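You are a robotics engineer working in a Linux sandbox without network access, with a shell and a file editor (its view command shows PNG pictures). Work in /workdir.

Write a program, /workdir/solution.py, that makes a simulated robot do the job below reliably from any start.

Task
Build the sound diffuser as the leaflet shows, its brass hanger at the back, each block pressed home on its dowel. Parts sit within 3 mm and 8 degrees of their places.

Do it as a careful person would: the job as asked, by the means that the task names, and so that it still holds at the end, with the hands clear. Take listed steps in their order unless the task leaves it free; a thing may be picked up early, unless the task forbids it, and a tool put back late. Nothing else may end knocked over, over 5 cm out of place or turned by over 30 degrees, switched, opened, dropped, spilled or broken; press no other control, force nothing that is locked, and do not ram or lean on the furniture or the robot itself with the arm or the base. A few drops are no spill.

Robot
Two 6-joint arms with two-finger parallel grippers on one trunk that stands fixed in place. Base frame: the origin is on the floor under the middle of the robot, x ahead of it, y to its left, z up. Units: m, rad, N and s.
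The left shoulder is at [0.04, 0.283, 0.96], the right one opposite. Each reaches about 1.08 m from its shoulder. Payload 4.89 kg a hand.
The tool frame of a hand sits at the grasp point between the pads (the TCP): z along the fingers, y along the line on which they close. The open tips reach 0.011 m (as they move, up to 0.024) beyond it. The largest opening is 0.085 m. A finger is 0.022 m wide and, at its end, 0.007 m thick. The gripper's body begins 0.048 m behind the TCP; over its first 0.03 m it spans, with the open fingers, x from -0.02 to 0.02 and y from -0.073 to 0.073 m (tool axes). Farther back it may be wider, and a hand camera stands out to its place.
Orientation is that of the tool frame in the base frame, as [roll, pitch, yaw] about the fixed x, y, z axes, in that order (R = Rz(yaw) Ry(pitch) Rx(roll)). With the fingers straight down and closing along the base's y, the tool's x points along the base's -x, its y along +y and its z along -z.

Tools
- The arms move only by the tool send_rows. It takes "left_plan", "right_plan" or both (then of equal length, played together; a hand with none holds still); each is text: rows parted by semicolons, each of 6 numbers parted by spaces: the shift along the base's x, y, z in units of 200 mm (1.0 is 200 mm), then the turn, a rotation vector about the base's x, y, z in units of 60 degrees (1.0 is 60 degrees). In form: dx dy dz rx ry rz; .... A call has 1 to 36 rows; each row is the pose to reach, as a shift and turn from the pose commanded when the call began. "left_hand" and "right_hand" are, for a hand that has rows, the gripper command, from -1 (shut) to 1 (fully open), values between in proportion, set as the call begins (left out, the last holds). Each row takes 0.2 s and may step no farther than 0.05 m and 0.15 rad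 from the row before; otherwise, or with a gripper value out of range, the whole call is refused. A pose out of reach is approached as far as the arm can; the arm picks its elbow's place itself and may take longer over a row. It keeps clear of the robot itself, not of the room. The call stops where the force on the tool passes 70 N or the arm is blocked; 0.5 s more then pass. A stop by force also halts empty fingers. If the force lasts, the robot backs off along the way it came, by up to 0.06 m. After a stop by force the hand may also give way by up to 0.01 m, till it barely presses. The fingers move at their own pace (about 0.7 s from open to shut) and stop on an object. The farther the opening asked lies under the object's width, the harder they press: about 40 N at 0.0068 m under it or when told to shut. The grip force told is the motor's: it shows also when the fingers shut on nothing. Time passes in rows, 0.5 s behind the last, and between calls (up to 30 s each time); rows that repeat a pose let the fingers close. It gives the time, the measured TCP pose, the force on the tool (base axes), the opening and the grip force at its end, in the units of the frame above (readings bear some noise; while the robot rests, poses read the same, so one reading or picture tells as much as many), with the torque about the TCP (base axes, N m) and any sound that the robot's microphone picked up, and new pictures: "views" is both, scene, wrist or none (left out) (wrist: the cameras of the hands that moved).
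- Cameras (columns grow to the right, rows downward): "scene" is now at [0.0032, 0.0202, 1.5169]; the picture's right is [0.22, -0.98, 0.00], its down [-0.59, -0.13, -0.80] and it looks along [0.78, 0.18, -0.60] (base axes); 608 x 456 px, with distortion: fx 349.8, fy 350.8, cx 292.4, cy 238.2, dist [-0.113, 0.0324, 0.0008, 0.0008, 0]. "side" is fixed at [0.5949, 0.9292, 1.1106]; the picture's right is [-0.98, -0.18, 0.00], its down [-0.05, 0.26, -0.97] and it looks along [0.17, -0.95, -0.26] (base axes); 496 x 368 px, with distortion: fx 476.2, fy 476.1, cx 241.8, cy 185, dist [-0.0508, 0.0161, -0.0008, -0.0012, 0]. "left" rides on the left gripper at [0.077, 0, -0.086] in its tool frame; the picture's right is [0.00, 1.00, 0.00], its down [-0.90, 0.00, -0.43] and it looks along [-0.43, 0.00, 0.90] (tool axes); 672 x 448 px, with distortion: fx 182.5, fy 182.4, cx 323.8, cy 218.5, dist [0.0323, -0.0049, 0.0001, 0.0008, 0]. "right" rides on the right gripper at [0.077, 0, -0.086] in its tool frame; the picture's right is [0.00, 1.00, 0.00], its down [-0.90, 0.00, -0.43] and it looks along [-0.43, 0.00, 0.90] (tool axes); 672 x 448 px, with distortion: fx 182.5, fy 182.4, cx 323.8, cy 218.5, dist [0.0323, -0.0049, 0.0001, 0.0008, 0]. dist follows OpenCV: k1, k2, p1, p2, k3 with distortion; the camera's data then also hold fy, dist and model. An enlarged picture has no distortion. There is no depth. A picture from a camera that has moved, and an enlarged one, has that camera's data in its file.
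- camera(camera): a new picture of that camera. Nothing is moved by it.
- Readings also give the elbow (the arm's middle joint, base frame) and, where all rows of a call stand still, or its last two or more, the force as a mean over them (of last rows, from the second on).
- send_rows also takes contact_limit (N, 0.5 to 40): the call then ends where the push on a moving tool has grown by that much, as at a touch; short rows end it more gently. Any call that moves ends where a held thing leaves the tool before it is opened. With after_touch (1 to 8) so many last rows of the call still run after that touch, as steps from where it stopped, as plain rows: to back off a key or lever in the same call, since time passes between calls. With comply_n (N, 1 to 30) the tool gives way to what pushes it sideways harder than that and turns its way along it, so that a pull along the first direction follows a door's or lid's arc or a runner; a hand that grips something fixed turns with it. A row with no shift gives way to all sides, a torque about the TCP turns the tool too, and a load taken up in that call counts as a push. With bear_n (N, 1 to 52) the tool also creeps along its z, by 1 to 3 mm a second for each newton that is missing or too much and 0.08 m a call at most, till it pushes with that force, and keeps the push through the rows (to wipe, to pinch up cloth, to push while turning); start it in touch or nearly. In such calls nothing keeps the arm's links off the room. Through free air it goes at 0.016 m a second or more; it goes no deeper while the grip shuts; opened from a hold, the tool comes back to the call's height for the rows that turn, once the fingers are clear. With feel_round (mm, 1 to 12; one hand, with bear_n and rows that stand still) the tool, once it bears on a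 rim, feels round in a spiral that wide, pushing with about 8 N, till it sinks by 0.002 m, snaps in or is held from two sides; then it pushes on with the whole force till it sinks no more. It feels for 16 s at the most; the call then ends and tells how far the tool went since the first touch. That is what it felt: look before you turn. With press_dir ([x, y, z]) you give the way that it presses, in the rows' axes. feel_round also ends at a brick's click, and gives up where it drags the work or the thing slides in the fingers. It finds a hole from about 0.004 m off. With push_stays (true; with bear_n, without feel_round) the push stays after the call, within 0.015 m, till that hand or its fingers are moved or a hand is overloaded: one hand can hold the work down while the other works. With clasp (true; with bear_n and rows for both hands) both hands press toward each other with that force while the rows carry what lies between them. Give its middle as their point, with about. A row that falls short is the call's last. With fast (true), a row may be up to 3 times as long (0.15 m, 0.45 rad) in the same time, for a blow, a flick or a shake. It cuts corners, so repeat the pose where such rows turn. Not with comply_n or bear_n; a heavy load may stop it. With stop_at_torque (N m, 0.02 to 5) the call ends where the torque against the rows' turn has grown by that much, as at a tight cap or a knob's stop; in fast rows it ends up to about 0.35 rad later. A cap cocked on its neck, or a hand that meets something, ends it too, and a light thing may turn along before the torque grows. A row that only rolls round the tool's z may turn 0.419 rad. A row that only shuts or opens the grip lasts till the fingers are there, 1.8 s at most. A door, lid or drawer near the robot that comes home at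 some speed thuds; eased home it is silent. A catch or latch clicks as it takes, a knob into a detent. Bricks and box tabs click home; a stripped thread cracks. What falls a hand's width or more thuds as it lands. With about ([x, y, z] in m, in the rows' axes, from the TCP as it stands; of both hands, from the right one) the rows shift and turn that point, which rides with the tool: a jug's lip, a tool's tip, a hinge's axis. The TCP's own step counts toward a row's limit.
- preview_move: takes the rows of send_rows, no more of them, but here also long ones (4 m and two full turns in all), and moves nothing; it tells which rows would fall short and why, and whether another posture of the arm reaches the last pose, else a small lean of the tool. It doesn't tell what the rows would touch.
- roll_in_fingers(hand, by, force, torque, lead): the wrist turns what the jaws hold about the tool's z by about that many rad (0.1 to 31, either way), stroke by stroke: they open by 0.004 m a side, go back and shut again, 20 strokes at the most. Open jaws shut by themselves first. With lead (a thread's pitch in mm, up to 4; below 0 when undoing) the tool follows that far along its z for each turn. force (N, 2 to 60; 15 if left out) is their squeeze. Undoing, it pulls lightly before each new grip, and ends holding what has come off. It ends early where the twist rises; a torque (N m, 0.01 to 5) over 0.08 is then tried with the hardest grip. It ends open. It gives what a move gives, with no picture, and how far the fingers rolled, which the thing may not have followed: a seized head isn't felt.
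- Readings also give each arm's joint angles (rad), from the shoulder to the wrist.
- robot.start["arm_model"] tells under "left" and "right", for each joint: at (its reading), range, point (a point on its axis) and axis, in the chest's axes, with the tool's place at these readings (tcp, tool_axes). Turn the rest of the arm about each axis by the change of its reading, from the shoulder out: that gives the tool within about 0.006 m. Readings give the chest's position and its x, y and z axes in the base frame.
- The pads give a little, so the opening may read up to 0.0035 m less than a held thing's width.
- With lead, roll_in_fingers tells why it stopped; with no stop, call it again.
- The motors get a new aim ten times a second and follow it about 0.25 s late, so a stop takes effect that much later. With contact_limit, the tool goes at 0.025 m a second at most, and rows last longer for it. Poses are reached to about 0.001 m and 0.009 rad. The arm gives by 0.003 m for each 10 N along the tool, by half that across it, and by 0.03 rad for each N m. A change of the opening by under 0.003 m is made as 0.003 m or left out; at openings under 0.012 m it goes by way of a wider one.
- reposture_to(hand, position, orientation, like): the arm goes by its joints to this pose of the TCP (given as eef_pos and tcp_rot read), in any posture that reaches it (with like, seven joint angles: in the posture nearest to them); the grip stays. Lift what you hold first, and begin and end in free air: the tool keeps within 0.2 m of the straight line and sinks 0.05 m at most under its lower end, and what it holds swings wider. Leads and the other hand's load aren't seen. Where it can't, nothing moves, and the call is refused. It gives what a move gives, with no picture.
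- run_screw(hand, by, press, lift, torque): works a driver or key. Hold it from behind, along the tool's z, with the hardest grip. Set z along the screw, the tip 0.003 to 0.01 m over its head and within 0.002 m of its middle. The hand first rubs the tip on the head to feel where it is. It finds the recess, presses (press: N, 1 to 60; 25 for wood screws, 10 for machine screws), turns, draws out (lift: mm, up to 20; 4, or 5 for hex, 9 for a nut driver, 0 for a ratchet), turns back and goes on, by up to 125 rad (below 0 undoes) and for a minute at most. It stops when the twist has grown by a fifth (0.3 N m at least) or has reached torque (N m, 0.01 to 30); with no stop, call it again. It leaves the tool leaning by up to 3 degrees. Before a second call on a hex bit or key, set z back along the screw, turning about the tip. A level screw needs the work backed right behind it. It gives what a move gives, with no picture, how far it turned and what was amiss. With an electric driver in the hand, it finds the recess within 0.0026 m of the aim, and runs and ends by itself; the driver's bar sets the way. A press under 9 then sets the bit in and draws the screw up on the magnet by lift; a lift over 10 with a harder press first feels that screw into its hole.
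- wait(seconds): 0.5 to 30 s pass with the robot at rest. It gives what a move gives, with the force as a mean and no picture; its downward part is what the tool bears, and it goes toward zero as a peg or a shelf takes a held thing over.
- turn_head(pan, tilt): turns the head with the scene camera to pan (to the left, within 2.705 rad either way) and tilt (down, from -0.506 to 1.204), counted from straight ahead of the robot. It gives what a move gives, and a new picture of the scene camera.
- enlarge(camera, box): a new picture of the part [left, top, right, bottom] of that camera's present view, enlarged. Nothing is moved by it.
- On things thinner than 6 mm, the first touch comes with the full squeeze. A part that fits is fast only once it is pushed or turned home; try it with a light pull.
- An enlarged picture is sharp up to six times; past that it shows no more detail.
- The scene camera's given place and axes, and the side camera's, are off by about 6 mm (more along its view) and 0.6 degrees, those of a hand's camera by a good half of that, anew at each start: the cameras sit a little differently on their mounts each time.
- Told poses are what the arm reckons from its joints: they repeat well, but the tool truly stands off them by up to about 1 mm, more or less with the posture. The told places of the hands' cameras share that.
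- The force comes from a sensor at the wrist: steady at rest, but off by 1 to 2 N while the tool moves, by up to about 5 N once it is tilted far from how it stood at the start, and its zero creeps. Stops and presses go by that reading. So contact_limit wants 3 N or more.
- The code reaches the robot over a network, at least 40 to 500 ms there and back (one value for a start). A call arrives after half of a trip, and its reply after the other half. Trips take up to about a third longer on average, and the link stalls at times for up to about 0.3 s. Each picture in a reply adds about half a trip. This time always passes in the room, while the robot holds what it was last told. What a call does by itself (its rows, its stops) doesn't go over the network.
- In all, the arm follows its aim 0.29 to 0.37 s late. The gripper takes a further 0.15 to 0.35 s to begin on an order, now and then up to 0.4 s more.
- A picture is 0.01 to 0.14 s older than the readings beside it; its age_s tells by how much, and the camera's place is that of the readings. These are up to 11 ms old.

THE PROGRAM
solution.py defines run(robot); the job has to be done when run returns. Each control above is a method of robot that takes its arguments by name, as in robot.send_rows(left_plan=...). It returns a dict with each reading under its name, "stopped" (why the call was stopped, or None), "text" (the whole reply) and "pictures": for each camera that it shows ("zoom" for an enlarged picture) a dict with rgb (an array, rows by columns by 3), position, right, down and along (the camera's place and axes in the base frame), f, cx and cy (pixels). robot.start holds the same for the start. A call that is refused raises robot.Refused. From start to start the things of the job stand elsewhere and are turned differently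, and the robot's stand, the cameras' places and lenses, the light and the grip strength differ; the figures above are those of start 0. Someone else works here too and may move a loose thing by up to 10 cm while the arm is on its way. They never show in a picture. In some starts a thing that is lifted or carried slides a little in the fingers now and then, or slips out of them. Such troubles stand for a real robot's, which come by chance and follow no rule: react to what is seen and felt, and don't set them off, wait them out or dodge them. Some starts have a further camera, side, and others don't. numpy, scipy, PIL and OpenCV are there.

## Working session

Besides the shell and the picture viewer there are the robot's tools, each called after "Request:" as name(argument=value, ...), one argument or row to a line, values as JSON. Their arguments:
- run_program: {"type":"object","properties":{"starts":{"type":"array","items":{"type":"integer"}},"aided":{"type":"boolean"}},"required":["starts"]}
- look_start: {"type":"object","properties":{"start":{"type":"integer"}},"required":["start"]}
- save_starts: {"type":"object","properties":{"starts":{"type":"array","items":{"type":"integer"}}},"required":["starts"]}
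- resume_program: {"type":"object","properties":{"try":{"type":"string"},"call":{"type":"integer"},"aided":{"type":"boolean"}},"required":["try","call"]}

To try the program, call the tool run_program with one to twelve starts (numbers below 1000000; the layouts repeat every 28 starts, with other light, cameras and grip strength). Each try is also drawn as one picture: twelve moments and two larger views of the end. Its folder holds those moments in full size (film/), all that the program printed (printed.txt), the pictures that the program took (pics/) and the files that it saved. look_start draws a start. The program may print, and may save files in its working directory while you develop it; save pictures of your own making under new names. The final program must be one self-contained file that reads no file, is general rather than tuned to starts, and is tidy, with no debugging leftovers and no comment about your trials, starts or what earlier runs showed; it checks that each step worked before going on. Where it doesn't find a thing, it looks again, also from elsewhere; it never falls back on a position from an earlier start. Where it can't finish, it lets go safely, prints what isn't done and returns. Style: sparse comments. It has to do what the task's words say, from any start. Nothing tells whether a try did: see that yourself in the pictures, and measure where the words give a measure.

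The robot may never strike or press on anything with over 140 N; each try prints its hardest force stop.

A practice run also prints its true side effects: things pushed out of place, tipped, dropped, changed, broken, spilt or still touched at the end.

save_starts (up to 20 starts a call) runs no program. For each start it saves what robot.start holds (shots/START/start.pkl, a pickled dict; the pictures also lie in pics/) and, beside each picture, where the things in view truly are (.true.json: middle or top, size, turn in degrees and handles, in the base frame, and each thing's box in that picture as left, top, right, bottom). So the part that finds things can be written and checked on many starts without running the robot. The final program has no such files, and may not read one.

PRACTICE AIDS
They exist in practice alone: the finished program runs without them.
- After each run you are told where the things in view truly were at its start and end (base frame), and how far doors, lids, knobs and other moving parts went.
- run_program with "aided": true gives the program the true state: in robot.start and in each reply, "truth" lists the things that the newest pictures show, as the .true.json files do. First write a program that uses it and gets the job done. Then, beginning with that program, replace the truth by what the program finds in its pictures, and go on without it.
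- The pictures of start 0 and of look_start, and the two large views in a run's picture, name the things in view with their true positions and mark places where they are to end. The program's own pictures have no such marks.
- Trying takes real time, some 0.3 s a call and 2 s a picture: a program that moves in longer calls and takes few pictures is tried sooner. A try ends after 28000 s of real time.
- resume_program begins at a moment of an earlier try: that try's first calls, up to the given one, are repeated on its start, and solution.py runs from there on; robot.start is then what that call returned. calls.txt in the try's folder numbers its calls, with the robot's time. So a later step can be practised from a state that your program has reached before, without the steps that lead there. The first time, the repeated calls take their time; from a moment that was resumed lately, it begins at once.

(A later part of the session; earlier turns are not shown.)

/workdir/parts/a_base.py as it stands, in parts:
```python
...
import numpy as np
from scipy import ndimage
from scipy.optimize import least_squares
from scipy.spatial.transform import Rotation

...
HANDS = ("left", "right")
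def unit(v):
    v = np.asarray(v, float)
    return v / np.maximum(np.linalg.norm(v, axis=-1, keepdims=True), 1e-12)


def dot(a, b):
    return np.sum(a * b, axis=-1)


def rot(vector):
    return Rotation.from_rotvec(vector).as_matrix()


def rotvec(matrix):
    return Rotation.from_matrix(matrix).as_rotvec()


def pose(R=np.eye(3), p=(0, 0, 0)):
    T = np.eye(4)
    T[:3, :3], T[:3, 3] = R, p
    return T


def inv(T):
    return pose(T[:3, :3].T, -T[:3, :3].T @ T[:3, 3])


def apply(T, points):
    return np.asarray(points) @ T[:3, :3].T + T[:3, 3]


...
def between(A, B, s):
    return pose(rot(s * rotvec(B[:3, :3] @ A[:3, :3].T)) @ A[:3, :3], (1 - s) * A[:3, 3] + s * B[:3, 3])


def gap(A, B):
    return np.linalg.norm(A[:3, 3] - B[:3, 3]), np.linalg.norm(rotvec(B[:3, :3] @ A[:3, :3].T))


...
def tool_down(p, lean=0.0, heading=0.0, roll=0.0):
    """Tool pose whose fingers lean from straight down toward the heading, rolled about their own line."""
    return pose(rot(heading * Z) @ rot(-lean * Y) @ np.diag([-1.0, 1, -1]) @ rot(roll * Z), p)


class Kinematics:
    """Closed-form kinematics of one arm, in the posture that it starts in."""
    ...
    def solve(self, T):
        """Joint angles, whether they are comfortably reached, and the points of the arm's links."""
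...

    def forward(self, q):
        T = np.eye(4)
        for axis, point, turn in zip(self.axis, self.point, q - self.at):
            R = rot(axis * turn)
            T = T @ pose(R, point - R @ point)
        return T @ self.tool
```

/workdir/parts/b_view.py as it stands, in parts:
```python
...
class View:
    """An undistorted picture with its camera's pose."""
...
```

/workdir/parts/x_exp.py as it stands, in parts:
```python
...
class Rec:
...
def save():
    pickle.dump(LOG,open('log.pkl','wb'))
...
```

View /workdir/pics/m1.png

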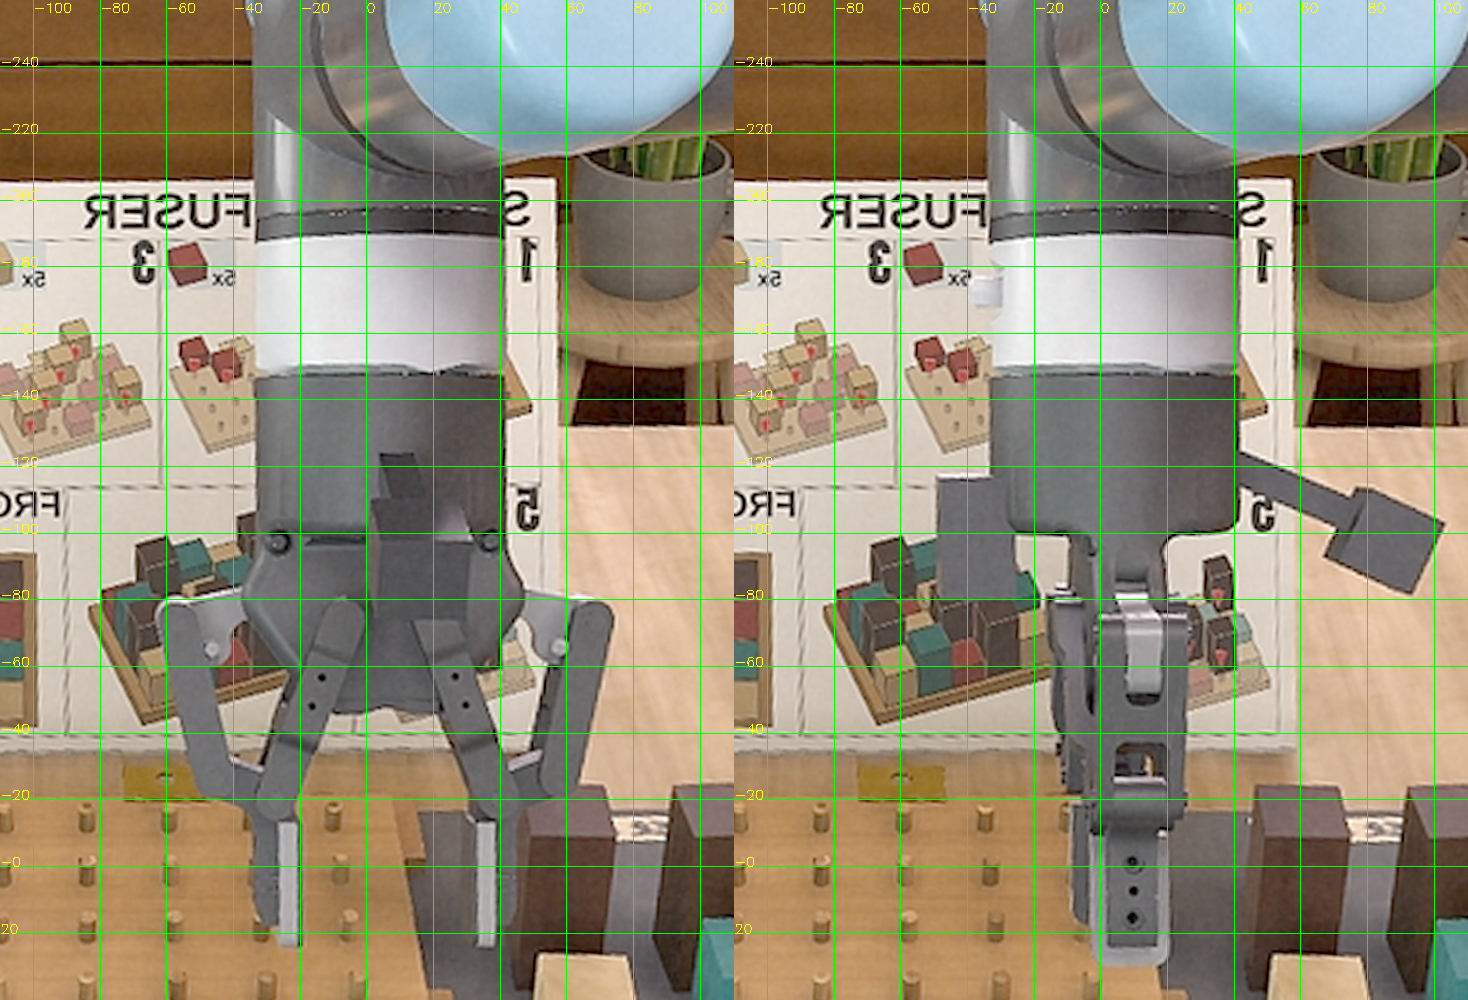

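View /workdir/pics/m2.png

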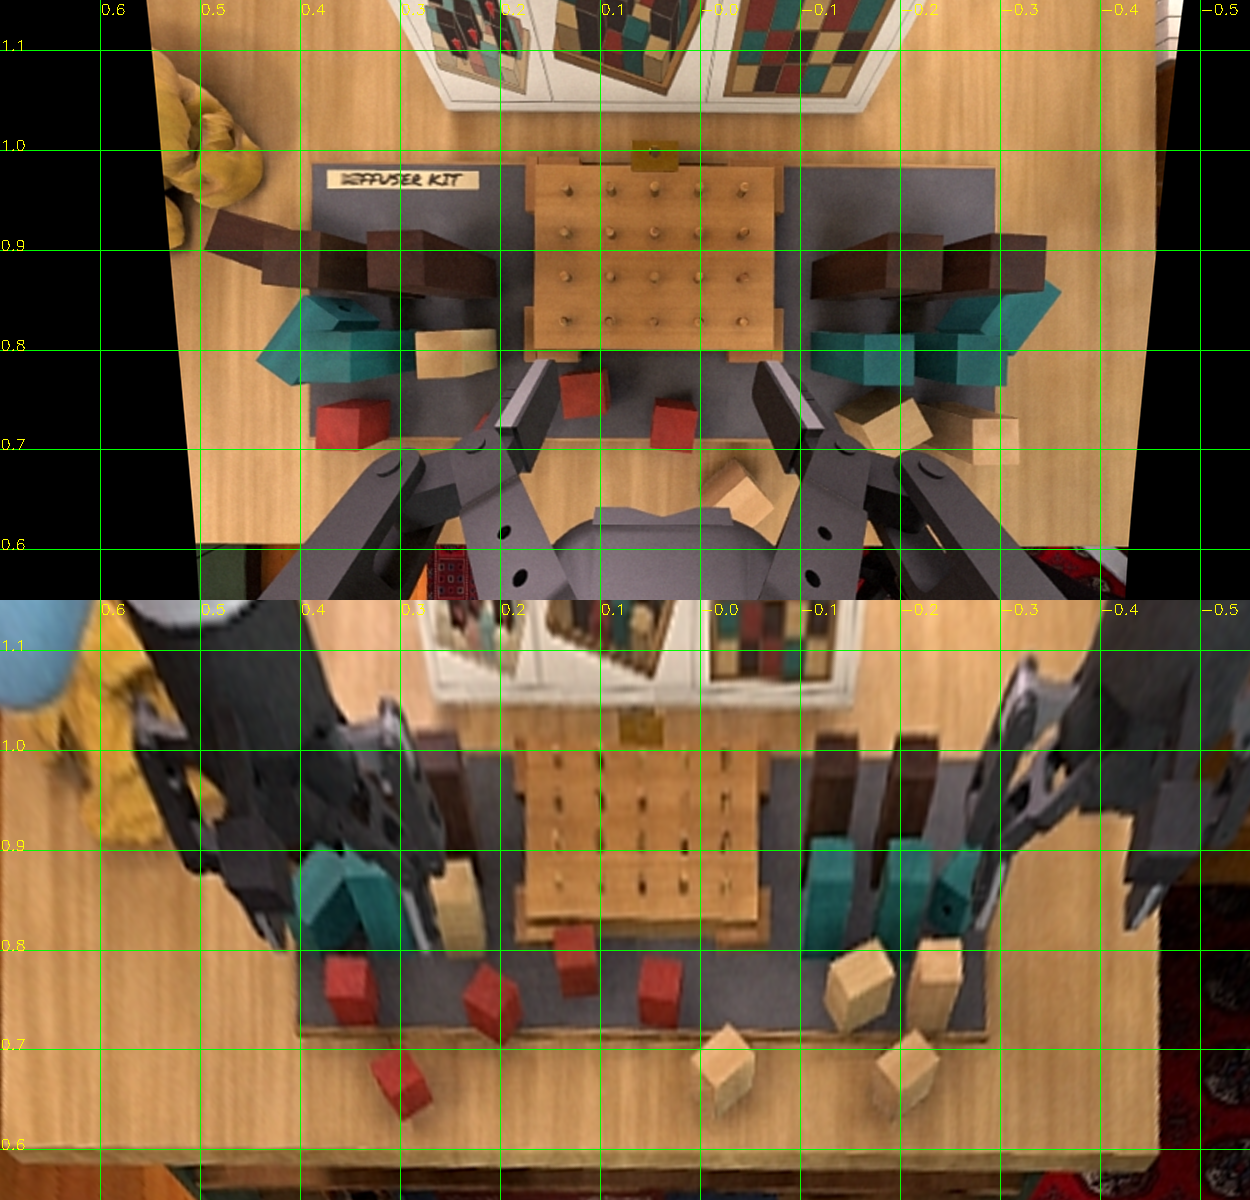

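```bash
cd /workdir; python3 - <<'E'
s=open('parts/a_base.py').read()
old=s[s.index("    def forward(self, q):"):]
new='''    def forward(self, q):
        T = np.tile(np.eye(4), (len(q), 1, 1))
        for axis, point, turn in zip(self.axis, self.point, (q - self.at).T):
            R = rot(turn[:, None] * axis)
            T = T @ pose(R, point - R @ point)
        return T @ self.tool
'''
s=s.replace(old,new)
s=s.replace('''    T = np.eye(4)
    T[:3, :3], T[:3, 3] = R, p
    return T


def inv(T):
    return pose(T[:3, :3].T, -T[:3, :3].T @ T[:3, 3])
''','''    T = np.zeros((*np.broadcast_shapes(np.shape(R)[:-2], np.shape(p)[:-1]), 4, 4))
    T[..., :3, :3], T[..., :3, 3], T[..., 3, 3] = R, p, 1
    return T


def inv(T):
    return np.linalg.inv(T)
''')
s=s.replace("from scipy import ndimage\nfrom scipy.optimize import least_squares\n","from scipy.optimize import linear_sum_assignment\n")
open('parts/a_base.py','w').write(s)
E
cat > parts/c_robot.py <<'E'


CAMERA = pose(rot([-0.3487, -0.3487, 1.5427]), [0.077, 0, -0.086])


def box(low, high, T=np.eye(4)):
    low, high = np.array(low, float), np.array(high, float)
    return T @ pose(p=(low + high) / 2), np.abs(high - low) / 2


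def fingertip(opening):
    """How far the finger tips stand beyond the TCP at this opening."""
    return np.sqrt(0.0575 ** 2 - (opening / 2 - 0.0057) ** 2) - 0.033


def gripper_boxes(opening):
    """The hand in its tool frame: two pads first, then the rest of the fingers, the body and the camera."""
    w, tip = opening / 2, fingertip(opening)
    fingers = [([-0.011, w, tip - 0.038], [0.011, w + 0.007, tip]),
               ([-0.008, w + 0.006, tip - 0.045], [0.008, w + 0.014, tip - 0.006]),
               ([-0.0195, w, tip - 0.06], [0.0195, w + 0.011, tip - 0.037]),
               ([-0.015, w, tip - 0.075], [0.015, w + 0.033, tip - 0.042])]
    boxes = [box(np.multiply(a, [1, s, 1]), np.multiply(b, [1, s, 1])) for a, b in fingers for s in (1, -1)]
    return boxes + [box([-0.02, -0.073, -0.1], [0.02, 0.073, -0.048]),
                    box([-0.038, -0.038, -0.29], [0.038, 0.038, -0.098]),
                    box([-0.055, -0.02, -0.12], [-0.03, 0.02, -0.08]),
                    box([-0.016, -0.016, -0.028], [0.016, 0.016, 0.001], CAMERA)]


def link_box(a, b, radius):
    along = unit(b - a)
    across = unit(np.cross(along, [0.02, 0.03, 1]))
    half = np.linalg.norm(b - a, axis=-1)[..., None] / 2 * X + radius
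    return pose(np.stack([along, across, np.cross(along, across)], -1), (a + b) / 2), half


def clearance(boxes, obstacles, cap=0.03):
    """The least gap (up to cap) of each box, given as arrays of poses and half sizes, to the obstacles."""
    A, half = boxes[0].reshape(-1, 4, 4), np.broadcast_to(boxes[1], (*boxes[0].shape[:-2], 3)).reshape(-1, 3)
    gaps = np.full(len(A), cap)
    if len(obstacles) and len(A):
        B, other = (np.array(part) for part in zip(*obstacles))
        bounds = [dot(np.abs(T[:, :3, :3]), h[:, None]) for T, h in ((A, half), (B, other))]
        near = np.abs(A[:, None, :3, 3] - B[:, :3, 3]) < bounds[0][:, None] + bounds[1] + cap
        i, j = np.nonzero(near.all(-1))
        a, b = A[i, :3, :3].transpose(0, 2, 1), B[j, :3, :3].transpose(0, 2, 1)
        axes = np.concatenate([a, b, unit(np.cross(a[:, :, None], b[:, None]).reshape(-1, 9, 3) + 1e-9)], 1)
        apart = (np.abs(dot(axes, (A[i, :3, 3] - B[j, :3, 3])[:, None]))
                 - dot(np.abs(axes @ A[i, :3, :3]), half[i, None]) - dot(np.abs(axes @ B[j, :3, :3]), other[j, None]))
        np.minimum.at(gaps, i, apart.max(1))
    return gaps.reshape(boxes[0].shape[:-2])


class Hand:
    def __init__(self, name, start):
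        self.name = name
        self.side = 1 if name == "left" else -1
        self.kin = Kinematics(start["arm_model"][name], pose(np.array(start["chest axes"]).T, start["chest position"]))
        self.mount = np.eye(4)
        self.held = None
        self.read(start)
        self.aim = self.now

    def read(self, reply):
        turn = Rotation.from_euler("xyz", reply[self.name + "_tcp_rot"]).as_matrix()
        self.now = pose(turn, reply[self.name + "_eef_pos"])
        self.opening = reply[self.name + "_opening"]
        self.force = np.array(reply[self.name + "_force"])

    def shape(self, poses, opening=None):
        """Boxes of the hand at these poses and, with a margin, of its wrist and arm."""
        local, half = (np.array(part) for part in zip(*gripper_boxes(self.opening if opening is None else opening)))
        elbow, fore_end, wrist, knuckle = self.kin.solve(poses)[2]
        links = [link_box(wrist, knuckle, 0.05), link_box(fore_end, wrist, 0.055), link_box(elbow, fore_end, 0.055)]
        return (np.concatenate([poses[:, None] @ local, np.stack([T for T, _ in links], 1)], 1),
                np.concatenate([np.tile(half, (len(poses), 1, 1)), np.stack([h for _, h in links], 1)], 1))

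    def boxes(self, at=None):
        T, half = self.shape((self.now if at is None else at)[None])
        return list(zip(T[0], half[0]))

    def swing(self, start, goal, rise=0.0):
        """Poses from start to goal with the joints turning evenly, arched up by about rise."""
        a, b = self.kin.solve(np.array([start, goal]))[0]
        s = np.linspace(0, 1, 8 + int(np.abs(b - a).max() / 0.03 + gap(start, goal)[0] / 0.01 + rise / 0.005))[:, None]
        arch = np.sqrt(np.clip(np.sin(np.pi * s), 0, 1)) * rise / 0.8 * self.kin.sign * [0, -1, 0, 1, 0, 0]
        return list(self.kin.forward(a + s * (b - a) + arch))


def line(start, goal, step=0.004):
    distance, angle = gap(start, goal)
    count = 1 + int(max(distance / step, angle / 0.03))
    return [between(start, goal, (i + 1) / count) for i in range(count)]


def thin_out(start, path, stride=0.047):
    """The fewest of a dense path's poses that keep every row within its limits."""
    rows, last = [start], start
    for T in path:
        distance, angle = gap(rows[-1], T)
        if (distance > stride or angle > 0.142) and last is not rows[-1]:
            rows.append(last)
            distance, angle = gap(last, T)
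        if distance > stride or angle > 0.142:
            count, first = 1 + int(max(distance / stride, angle / 0.142)), rows[-1]
            rows += [between(first, T, (i + 1) / count) for i in range(count - 1)]
        last = T
    return rows[1:] + [last]


class Body:
    """The robot's two hands and its cameras."""

    def __init__(self, robot):
        self.robot = robot
        self.hands = [Hand(name, robot.start) for name in HANDS]
        self.raw = dict(robot.start["pictures"])
        self.heard = ""

    def other(self, hand):
        return self.hands[hand is self.hands[0]]

    def send(self, plans, grips=None, **options):
        """Plays rows of poses for each hand in plans; returns why it stopped early, or None."""
        count = max(len(rows) for rows in plans.values())
        orders = {hand.name + "_hand": float(np.clip(width / 0.0425 - 1, -1, 1)) for hand, width in (grips or {}).items()}
        self.heard = ""
        for first in range(0, count, 36):
            for hand, rows in plans.items():
                part = np.array((rows + rows[-1:] * count)[first:min(first + 36, count)])
                shift = (part[:, :3, 3] - hand.aim[:3, 3]) / 0.2
                turn = rotvec(part[:, :3, :3] @ hand.aim[:3, :3].T) / (np.pi / 3)
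                orders[hand.name + "_plan"] = ";".join(" ".join(f"{v:.5f}" for v in row) for row in np.hstack([shift, turn]))
                hand.aim = part[-1]
            reply = self.robot.send_rows(**orders, **options)
            self.heard += str(reply.get("heard", ""))
            for hand in self.hands:
                hand.read(reply)
            if reply["stopped"]:
                for hand in plans:
                    hand.aim = hand.now
                return reply["stopped"]
        return None

    def move(self, hand, *goals, stride=0.047, grip=None, **options):
        """A straight move through the goals."""
        rows = [hand.aim]
        for goal in goals:
            rows += thin_out(rows[-1], [goal], stride)
        return self.send({hand: rows[1:]}, None if grip is None else {hand: grip}, **options)

    def grip(self, hand, width):
        self.send({hand: [hand.aim]}, {hand: width})

    def turn_head(self, target):
        offset = target - self.raw["scene"]["position"]
        reply = self.robot.turn_head(pan=float(np.arctan2(offset[1], offset[0])),
                                     tilt=float(np.arctan2(-offset[2], np.hypot(*offset[:2]))))
        self.raw["scene"] = reply["pictures"]["scene"]

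    def look(self, hand, points=None, frame=None):
        """An enlarged picture by a hand's camera (the head's with no hand) of these points or of a frame."""
        name = hand.name if hand else "scene"
        raw = self.raw[name]
        size = np.array(raw["rgb"].shape[1::-1], float)
        if frame is None:
            q = apply(inv(hand.now @ CAMERA if hand else View(raw).T), points)
            q = np.clip(q[:, :2] / np.maximum(q[:, 2:], 0.02), -1.9, 1.9)
            square = dot(q, q)[:, None]
            uv = [raw["cx"], raw["cy"]] + raw["f"] * q * (1 + raw["dist"][0] * square + raw["dist"][1] * square ** 2)
            low, high = np.clip(uv.min(0), 0, size), np.clip(uv.max(0), 0, size)
            half = size / 2 * np.clip(((high - low + 8) / size).max(), 1 / 6, 1)
            middle = np.clip((low + high) / 2, half, size - half)
            frame = [*(middle - half), *(middle + half)]
        picture = self.robot.enlarge(camera=name, box=[int(round(v)) for v in frame])["pictures"]["zoom"]
        hidden = [(T, half + 0.0015) for h in self.hands for i, (T, half) in enumerate(h.boxes())
                  if h is not hand or i < 9]
        view = View(picture, hand.mount if hand else np.eye(4), hidden)
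        view.hand = hand
        return view
E
cat > exp/e5.py <<'E'
def offsets(truth):
    best=None
    for dx in (0,.05):
        for dy in (-.1,-.05,0,.05):
            n=sum(1 for t in truth if t['tilt']==0 and min(abs(t['centre'][0]-dx-x) for x in (.733,.802,.871))<.002 and min(abs(t['centre'][1]-dy-y) for y in (.225,.295,.365,-.125,-.195,-.265,-.16,-.09,-.02,.05,.12,.19,.26,.33))<.002)
            if best is None or n>best[0]: best=(n,dx,dy)
    return np.array([.89+best[1],.05+best[2],.745])
SURVEY=[((-0.08,0.14,0.20),0.1,0,0),((-0.04,0.38,0.22),0,0,0),((0.02,0.30,0.21),0.15,0,-np.pi/2),((-0.24,0.26,0.15),0.6,-0.9,np.pi),((-0.14,0.20,0.19),0.0,0,np.pi/2)]
def survey_pose(h,c,spec):
    p,lean,head,roll=spec
    for back in np.arange(0,.2,.01):
        T=tool_down(c+np.multiply(p,[1,h.side,1])-back*X,lean,head*h.side,roll*h.side)
        if h.kin.solve(T)[1]: return T,back
    return None,None
def run(robot):
    robot=Rec(robot); b=Body(robot)
    c=offsets(robot.start['truth']);print(c)
    b.send({h:thin_out(h.aim,h.swing(h.aim,tool_down([.76,.45*h.side,1.05]))) for h in b.hands})
    b.look(None,np.array([[x,y,.75] for x in (.6,1.1) for y in (-.45,.45)]))
    b.look(None,c+CORNERS*[.04,.22,.15]+[.2,0,.13])
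    for dy in (-.27,0,.27): b.look(None,c+CORNERS*[.17,.16,.03]+[-.08,dy,.03])
    for spec in SURVEY:
        P={h:survey_pose(h,c,spec)[0] for h in b.hands}
        b.send({h:thin_out(h.aim,h.swing(h.aim,T)) for h,T in P.items() if T is not None})
        for h in b.hands: b.look(h,frame=[152,0,496,230])
    print(robot.last['clock'])
    save()
E
cat > exp/t.py <<'E'
from ut import *
import json,glob
for f in ('b_view','c_robot'): exec(open(f'/workdir/parts/{f}.py').read())
exec(open('e5.py').read())
d=pickle.load(open('/workdir/shots/0/start.pkl','rb'))
H=[Hand(n,d) for n in HANDS]
print([tuple(offsets(json.load(open(f'/workdir/shots/{s}/pics/000_scene.true.json'))['things'])[:2].round(2).tolist()) for s in range(28)])
for cx in (.89,.94):
  for cy in (-.05,0,.05,.1):
    c=np.array([cx,cy,.745]);out=[]
    A=[tool_down([.76,.45*h.side,1.05]) for h in H]
    for spec in SURVEY:
        R=[];
        for i,h in enumerate(H):
            T,back=survey_pose(h,c,spec)
            if T is None: out.append('NONE');R.append([A[i]]);continue
            R.append(thin_out(A[i],h.swing(A[i],T)));A[i]=T
            out.append(f'{back:.2f}/{h.kin.solve(T)[0][5]:.1f}/{len(R[-1])}/{min(r[2,3] for r in R[-1]):.2f}')
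        n=max(map(len,R));R=[r+r[-1:]*(n-len(r)) for r in R]
        out.append('gap %.3f |'%min(clearance(H[0].shape(a[None]),H[1].boxes(b),.2).min() for a,b in zip(*R)))
    print(cx,cy,*out)
E
cd exp; python3 t.py
```

```text
[(0.89, 0.05), (0.94, 0.05), (0.89, 0.1), (0.94, 0.05), (0.94, 0.1), (0.89, -0.05), (0.89, 0.1), (0.94, 0.0), (0.89, -0.05), (0.94, 0.0), (0.89, 0.05), (0.94, 0.0), (0.94, 0.1), (0.89, -0.05), (0.89, -0.05), (0.89, 0.0), (0.94, 0.1), (0.89, 0.1), (0.94, -0.05), (0.94, 0.05), (0.89, 0.05), (0.94, 0.1), (0.94, 0.0), (0.89, 0.0), (0.89, 0.05), (0.89, -0.05), (0.89, 0.1), (0.89, 0.0)]
0.89 -0.05 0.00/0.3/9/0.94 0.00/0.1/7/0.94 gap 0.129 | 0.00/-0.1/6/0.95 0.00/-0.2/6/0.95 gap 0.200 | 0.00/1.6/12/0.95 0.00/1.5/12/0.95 gap 0.200 | 0.00/2.3/7/0.89 0.00/2.1/7/0.89 gap 0.200 | 0.00/-1.4/29/0.89 0.00/-1.5/29/0.89 gap 0.200 |
0.89 0 0.00/0.2/8/0.94 0.00/0.2/8/0.94 gap 0.129 | 0.00/-0.1/6/0.95 0.00/-0.1/6/0.95 gap 0.200 | 0.00/1.6/12/0.95 0.00/1.6/12/0.95 gap 0.200 | 0.00/2.2/7/0.89 0.00/2.2/7/0.89 gap 0.200 | 0.00/-1.4/28/0.89 0.00/-1.4/28/0.89 gap 0.200 |
0.89 0.05 0.00/0.1/7/0.94 0.00/0.3/9/0.94 gap 0.129 | 0.00/-0.2/6/0.95 0.00/-0.1/6/0.95 gap 0.200 | 0.00/1.5/12/0.95 0.00/1.6/12/0.95 gap 0.200 | 0.00/2.1/7/0.89 0.00/2.3/7/0.90 gap 0.200 | 0.00/-1.5/29/0.89 0.00/-1.4/29/0.89 gap 0.200 |
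0.89 0.1 0.00/0.1/6/0.94 0.00/0.3/10/0.94 gap 0.129 | 0.00/-0.2/6/0.95 0.00/0.0/6/0.95 gap 0.200 | 0.00/1.4/12/0.95 0.00/1.7/12/0.95 gap 0.200 | 0.00/1.9/7/0.89 0.00/2.4/8/0.90 gap 0.200 | 0.00/-1.6/29/0.89 0.00/-1.3/29/0.89 gap 0.200 |
0.94 -0.05 0.00/0.2/10/0.94 0.00/0.1/7/0.94 gap 0.129 | 0.00/-0.1/6/0.95 0.00/-0.2/6/0.95 gap 0.200 | 0.00/1.6/12/0.95 0.00/1.5/12/0.95 gap 0.200 | 0.00/2.3/8/0.89 0.00/2.1/8/0.89 gap 0.200 | 0.00/-1.4/29/0.89 0.00/-1.5/28/0.89 gap 0.200 |
0.94 0 0.00/0.2/8/0.94 0.00/0.2/8/0.94 gap 0.129 | 0.00/-0.1/6/0.95 0.00/-0.1/6/0.95 gap 0.200 | 0.00/1.6/12/0.95 0.00/1.6/12/0.95 gap 0.200 | 0.00/2.2/8/0.89 0.00/2.2/8/0.89 gap 0.200 | 0.00/-1.5/28/0.89 0.00/-1.5/28/0.89 gap 0.200 |
0.94 0.05 0.00/0.1/7/0.94 0.00/0.2/10/0.94 gap 0.129 | 0.00/-0.2/6/0.95 0.00/-0.1/6/0.95 gap 0.200 | 0.00/1.5/12/0.95 0.00/1.6/12/0.95 gap 0.200 | 0.00/2.1/8/0.89 0.00/2.3/8/0.89 gap 0.200 | 0.00/-1.5/28/0.89 0.00/-1.4/29/0.89 gap 0.200 |
0.94 0.1 0.00/0.1/6/0.94 0.00/0.3/11/0.94 gap 0.129 | 0.00/-0.2/6/0.95 0.00/0.0/6/0.95 gap 0.200 | 0.00/1.4/12/0.95 0.01/1.7/12/0.95 gap 0.200 | 0.00/2.0/8/0.89 0.00/2.4/8/0.89 gap 0.200 | 0.00/-1.6/28/0.89 0.00/-1.3/29/0.89 gap 0.200 |
```

```bash
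cd /workdir; ls; wc -l parts/*.py exp/*.py
```

```text
exp
mont.py
parts
pics
pr.sh
runs
sheet.py
sheet2.py
shots
solution.py
start0
  132 parts/a_base.py
  121 parts/b_view.py
  180 parts/c_robot.py
   41 parts/x_exp.py
   23 exp/e1.py
   39 exp/e2.py
   37 exp/e3.py
   20 exp/e4.py
   27 exp/e5.py
   21 exp/t.py
   16 exp/t_kin.py
   24 exp/ut.py
  681 total
```

```bash
cd /workdir; cat parts/a_base.py parts/b_view.py
```

```text
"""Builds the sound diffuser: reads the leaflet, finds the blocks, stands them up and presses them on."""
import itertools

import cv2
import numpy as np
from scipy.optimize import linear_sum_assignment
from scipy.spatial.transform import Rotation

X, Y, Z = np.eye(3)
HANDS = ("left", "right")


def unit(v):
    v = np.asarray(v, float)
    return v / np.maximum(np.linalg.norm(v, axis=-1, keepdims=True), 1e-12)


def dot(a, b):
    return np.sum(a * b, axis=-1)


def rot(vector):
    return Rotation.from_rotvec(vector).as_matrix()


def rotvec(matrix):
    return Rotation.from_matrix(matrix).as_rotvec()


def pose(R=np.eye(3), p=(0, 0, 0)):
    T = np.zeros((*np.broadcast_shapes(np.shape(R)[:-2], np.shape(p)[:-1]), 4, 4))
    T[..., :3, :3], T[..., :3, 3], T[..., 3, 3] = R, p, 1
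    return T


def inv(T):
    return np.linalg.inv(T)


def apply(T, points):
    return np.asarray(points) @ T[:3, :3].T + T[:3, 3]


def shifted(T, shift):
    T = T.copy()
    T[..., :3, 3] += shift
    return T


def nudged(T, step):
    """T shifted by step[:3] and turned about its own origin by step[3:], both in the outer frame."""
    return pose(rot(step[3:6]) @ T[:3, :3], T[:3, 3] + step[:3])


def between(A, B, s):
    return pose(rot(s * rotvec(B[:3, :3] @ A[:3, :3].T)) @ A[:3, :3], (1 - s) * A[:3, 3] + s * B[:3, 3])


def gap(A, B):
    return np.linalg.norm(A[:3, 3] - B[:3, 3]), np.linalg.norm(rotvec(B[:3, :3] @ A[:3, :3].T))


def angle_about(axis, a, b):
    return np.arctan2(dot(axis, np.cross(a, b)), dot(a, b) - dot(a, axis) * dot(b, axis))


def tool_down(p, lean=0.0, heading=0.0, roll=0.0):
    """Tool pose whose fingers lean from straight down toward the heading, rolled about their own line."""
    return pose(rot(heading * Z) @ rot(-lean * Y) @ np.diag([-1.0, 1, -1]) @ rot(roll * Z), p)


class Kinematics:
    """Closed-form kinematics of one arm, in the posture that it starts in."""

    def __init__(self, model, chest):
        keep = [i for i, axis in enumerate(model["axis"]) if np.any(axis)]
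        self.at = np.array(model["at"])[keep]
        self.range = np.array(model["range"])[keep]
        self.axis = unit(np.array(model["axis"])[keep] @ chest[:3, :3].T)
        self.point = apply(chest, np.array(model["point"])[keep])
        axes = Rotation.from_matrix(np.array(model["tool_axes"]).T).as_matrix()
        self.tool = chest @ pose(axes, model["tcp"])
        z = self.tool[:3, 2]
        self.hand = (self.tool[:3, 3] - self.point[4]) @ z
        knuckle = self.tool[:3, 3] - self.hand * z
        self.normal = unit(self.axis[1] * np.sign(self.axis[1] @ Y) * [1, 1, 0])
        self.base = np.r_[self.point[0, :2], self.point[1, 2]]
        self.side = (knuckle - self.base) @ self.normal
        self.offset = (knuckle - self.point[4]) @ unit(np.cross(z, self.normal))
        flat = np.array([np.cross(self.normal, Z), Z])
        self.upper = np.linalg.norm(flat @ (self.point[2] - self.point[1]))
        self.fore = np.linalg.norm(flat @ (self.point[3] - self.point[2]))
        self.fore_side = (self.point[3] - self.base) @ self.normal
        self.sign = np.sign([self.axis[0] @ Z, *(self.axis[1:4] @ self.normal),
                             self.axis[4] @ np.cross(z, self.normal), self.axis[5] @ z])
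        self.zero = self._angles(self.tool)[0]

    def _angles(self, T):
        z, knuckle = T[..., :3, 2], T[..., :3, 3] - self.hand * T[..., :3, 2]
        d = knuckle - self.base
        swing = np.arctan2(d[..., 1], d[..., 0]) - np.arcsin(
            np.clip(self.side / np.hypot(d[..., 0], d[..., 1]), -1, 1))
        out = np.stack([np.cos(swing), np.sin(swing), 0 * swing], -1)
        normal = np.cross(Z, out)
        link = unit(np.cross(z, normal))
        wrist = knuckle - self.offset * link
        r, h = dot(wrist - self.base, out), (wrist - self.base)[..., 2]
        span = np.hypot(r, h)
        bend = np.arccos(np.clip((span ** 2 - self.upper ** 2 - self.fore ** 2) / (2 * self.upper * self.fore), -1, 1))
        lift = np.arctan2(r, h) - np.arctan2(self.fore * np.sin(bend), self.upper + self.fore * np.cos(bend))
        pitch = np.arctan2(dot(link, out), link[..., 2]) - lift - bend
        angles = np.stack([swing, lift, bend, pitch, angle_about(link, normal, z),
                           angle_about(z, link, T[..., :3, 0])], -1)
        elbow = self.base + self.upper * (np.sin(lift)[..., None] * out + np.cos(lift)[..., None] * Z)
        fore_end = wrist + (self.fore_side - self.side) * normal
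        return angles, self.upper + self.fore - span, (elbow, fore_end, wrist, knuckle)

    def solve(self, T):
        """Joint angles, whether they are comfortably reached, and the points of the arm's links."""
        angles, spare, links = self._angles(T)
        q = self.at + self.sign * (angles - self.zero)
        middle = self.range.mean(1)
        q = (q - middle + np.pi) % (2 * np.pi) - np.pi + middle
        inside = np.all((q > self.range[:, 0] + 0.08) & (q < self.range[:, 1] - 0.08), axis=-1)
        return q, inside & (spare > 0.012) & (np.abs(np.sin(angles[..., 4])) > 0.4), links

    def forward(self, q):
        T = np.tile(np.eye(4), (len(q), 1, 1))
        for axis, point, turn in zip(self.axis, self.point, (q - self.at).T):
            R = rot(turn[:, None] * axis)
            T = T @ pose(R, point - R @ point)
        return T @ self.tool


CORNERS = np.array(list(itertools.product((-1, 1), repeat=3)), float)


class View:
    """An undistorted picture with its camera's pose."""

    def __init__(self, picture, mount=np.eye(4), hidden=()):
        self.image = np.asarray(picture["rgb"], np.float32)
        axes = np.array([picture["right"], picture["down"], picture["along"]]).T
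        self.told = pose(Rotation.from_matrix(axes).as_matrix(), picture["position"])
        self.T = self.told @ mount
        self.f = picture["f"]
        self.centre = np.array([picture["cx"], picture["cy"]])
        self.hidden = list(hidden)

    @property
    def eye(self):
        return self.T[:3, 3]

    def project(self, points):
        q = (points - self.eye) @ self.T[:3, :3]
        return self.centre + self.f * q[..., :2] / np.maximum(q[..., 2:], 1e-3)

    def inside(self, uv, margin=2):
        h, w = self.image.shape[:2]
        return np.all((uv > margin) & (uv < [w - 1 - margin, h - 1 - margin]), axis=-1)

    def sample(self, uv, image=None):
        image = self.image if image is None else image
        flat = np.clip(uv, -9, 9999).reshape(-1, 2).astype(np.float32)
        grid = np.vstack([flat, np.zeros((1024 - len(flat) % 1024, 2), np.float32)]).reshape(-1, 1024, 2)
        out = cv2.remap(image, grid, None, cv2.INTER_LINEAR, borderMode=cv2.BORDER_REPLICATE)
        return out.reshape(-1, *image.shape[2:])[:len(flat)].reshape(*uv.shape[:-1], *image.shape[2:])

    def sees(self, points, boxes=()):
        """Which points lie in the picture with no box (pose, half size) in front of them."""
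        seen = self.inside(self.project(points))
        for T, half in [*boxes, *self.hidden]:
            start, ray = (self.eye - T[:3, 3]) @ T[:3, :3], (points - self.eye) @ T[:3, :3] + 1e-12
            a, b = (-half - start) / ray, (half - start) / ray
            near, far = np.minimum(a, b).max(-1), np.maximum(a, b).min(-1)
            seen &= ~((near < far) & (far > 0) & (near < 0.995))
        return seen

    def profiles(self, segments, offsets):
        """Colour steps across each segment at the given pixel offsets, and the segments' normals."""
        a, b = self.project(segments[:, 0]), self.project(segments[:, 1])
        normal = unit(b - a) @ [[0, 1], [-1, 0]]
        along = a[:, None] + np.linspace(0.08, 0.92, 7)[:, None] * (b - a)[:, None]
        points = along[:, :, None] + offsets[:, None, :, None] * normal[:, None, None]
        colour = self.sample(points).mean(1)
        step = np.linalg.norm(colour[:, 2:] - colour[:, :-2], axis=-1)
        return step, colour[:, 1:-1].mean(-1), (a + b) / 2, normal

    def find_edges(self, segments, reach):
        """For each segment the likeliest picture edge within reach (m): point, normal and contrast."""
        scale = self.f / ((segments.mean(1) - self.eye) @ self.T[:3, 2])
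        grid = np.arange(-9, 10)
        spacing = np.maximum(reach * scale / 7, 0.6)
        step, light, middle, normal = self.profiles(segments, spacing[:, None] * grid)
        peak = (step[:, 1:-1] >= step[:, :-2]) & (step[:, 1:-1] >= step[:, 2:])
        contrast = step[:, 1:-1] / (light[:, 1:-1] + 30)
        k = np.argmax(peak * np.sqrt(contrast) * np.exp(-0.5 * (grid[2:-2] / 5.0) ** 2), axis=1)
        rows = np.arange(len(k))
        lo, top, hi = step[rows, k], step[rows, k + 1], step[rows, k + 2]
        offset = (grid[2:-2][k] + np.clip(0.5 * (hi - lo) / (2 * top - lo - hi + 1e-6), -0.5, 0.5)) * spacing
        return middle + offset[:, None] * normal, normal, contrast[rows, k] * peak[rows, k], scale


def box_segments(half, length=0.01):
    """Short pieces of a box's edges, with the normals of the two faces that meet at each."""
    segments, normals = [], []
    for axis in range(3):
        u, v = np.eye(3)[[(axis + 1) % 3, (axis + 2) % 3]]
        cuts = np.linspace(-half[axis] + 0.001, half[axis] - 0.001, max(2, round(2 * half[axis] / length)) + 1)
        for su, sv in itertools.product((-1, 1), repeat=2):
            points = (su * u + sv * v) * half + cuts[:, None] * np.eye(3)[axis]
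            segments.append(np.stack([points[:-1], points[1:]], 1))
            normals.append(np.tile([su * u, sv * v], (len(cuts) - 1, 1, 1)))
    return np.concatenate(segments), np.concatenate(normals)


def facing(segments, normals, eye):
    """How squarely each of a segment's two faces is turned to the eye."""
    return dot(normals, unit(eye - segments.mean(1))[:, None])


def fit_edges(sights, place, start, prior, reaches):
    """Finds the parameters that lay model segments on picture edges.

    sights(x) lists (view, model segments) that are visible, place(x, view, points) gives their pixels,
    and prior holds each parameter's spread. Returns the parameters, their covariance and the share of
    the segments that lie on an edge.
    """
    x, covariance, share = np.array(start, float), np.diag(np.square(prior)), 0.0
    for reach in reaches:
        found = []
        for view, local, world in sights(x):
            if len(local):
                found.append((view, local.mean(1), *view.find_edges(world, reach)))
        if not found:
            break

        def misses(x):
            return np.concatenate([dot(place(x, v, p) - at, n) / s for v, p, at, n, _, s in found])

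        contrast, scale = (np.concatenate([f[i] for f in found]) for i in (4, 5))
        noise = np.hypot(0.25 / scale, 0.00008)
        trust = np.clip(contrast / 0.08, 0, 1) ** 2 / noise ** 2
        width = np.maximum(0.3 * reach, 2 * noise)
        miss = misses(x)
        J = np.stack([(misses(x + 1e-5 * e) - miss) / 1e-5 for e in np.eye(len(x))], 1)
        for _ in range(4):
            weight = trust / (1 + (miss / width) ** 2) ** 2
            covariance = np.linalg.inv(J.T @ (J * weight[:, None]) + np.diag(np.power(prior, -2.0)))
            step = -covariance @ (J.T @ (weight * miss) + (x - start) / np.square(prior))
            x, miss = x + step, miss + J @ step
        share = np.mean(np.clip(contrast / 0.05, 0, 1) * (np.abs(miss) < np.maximum(3 * noise, 0.0005)))
    return x, covariance, share
```

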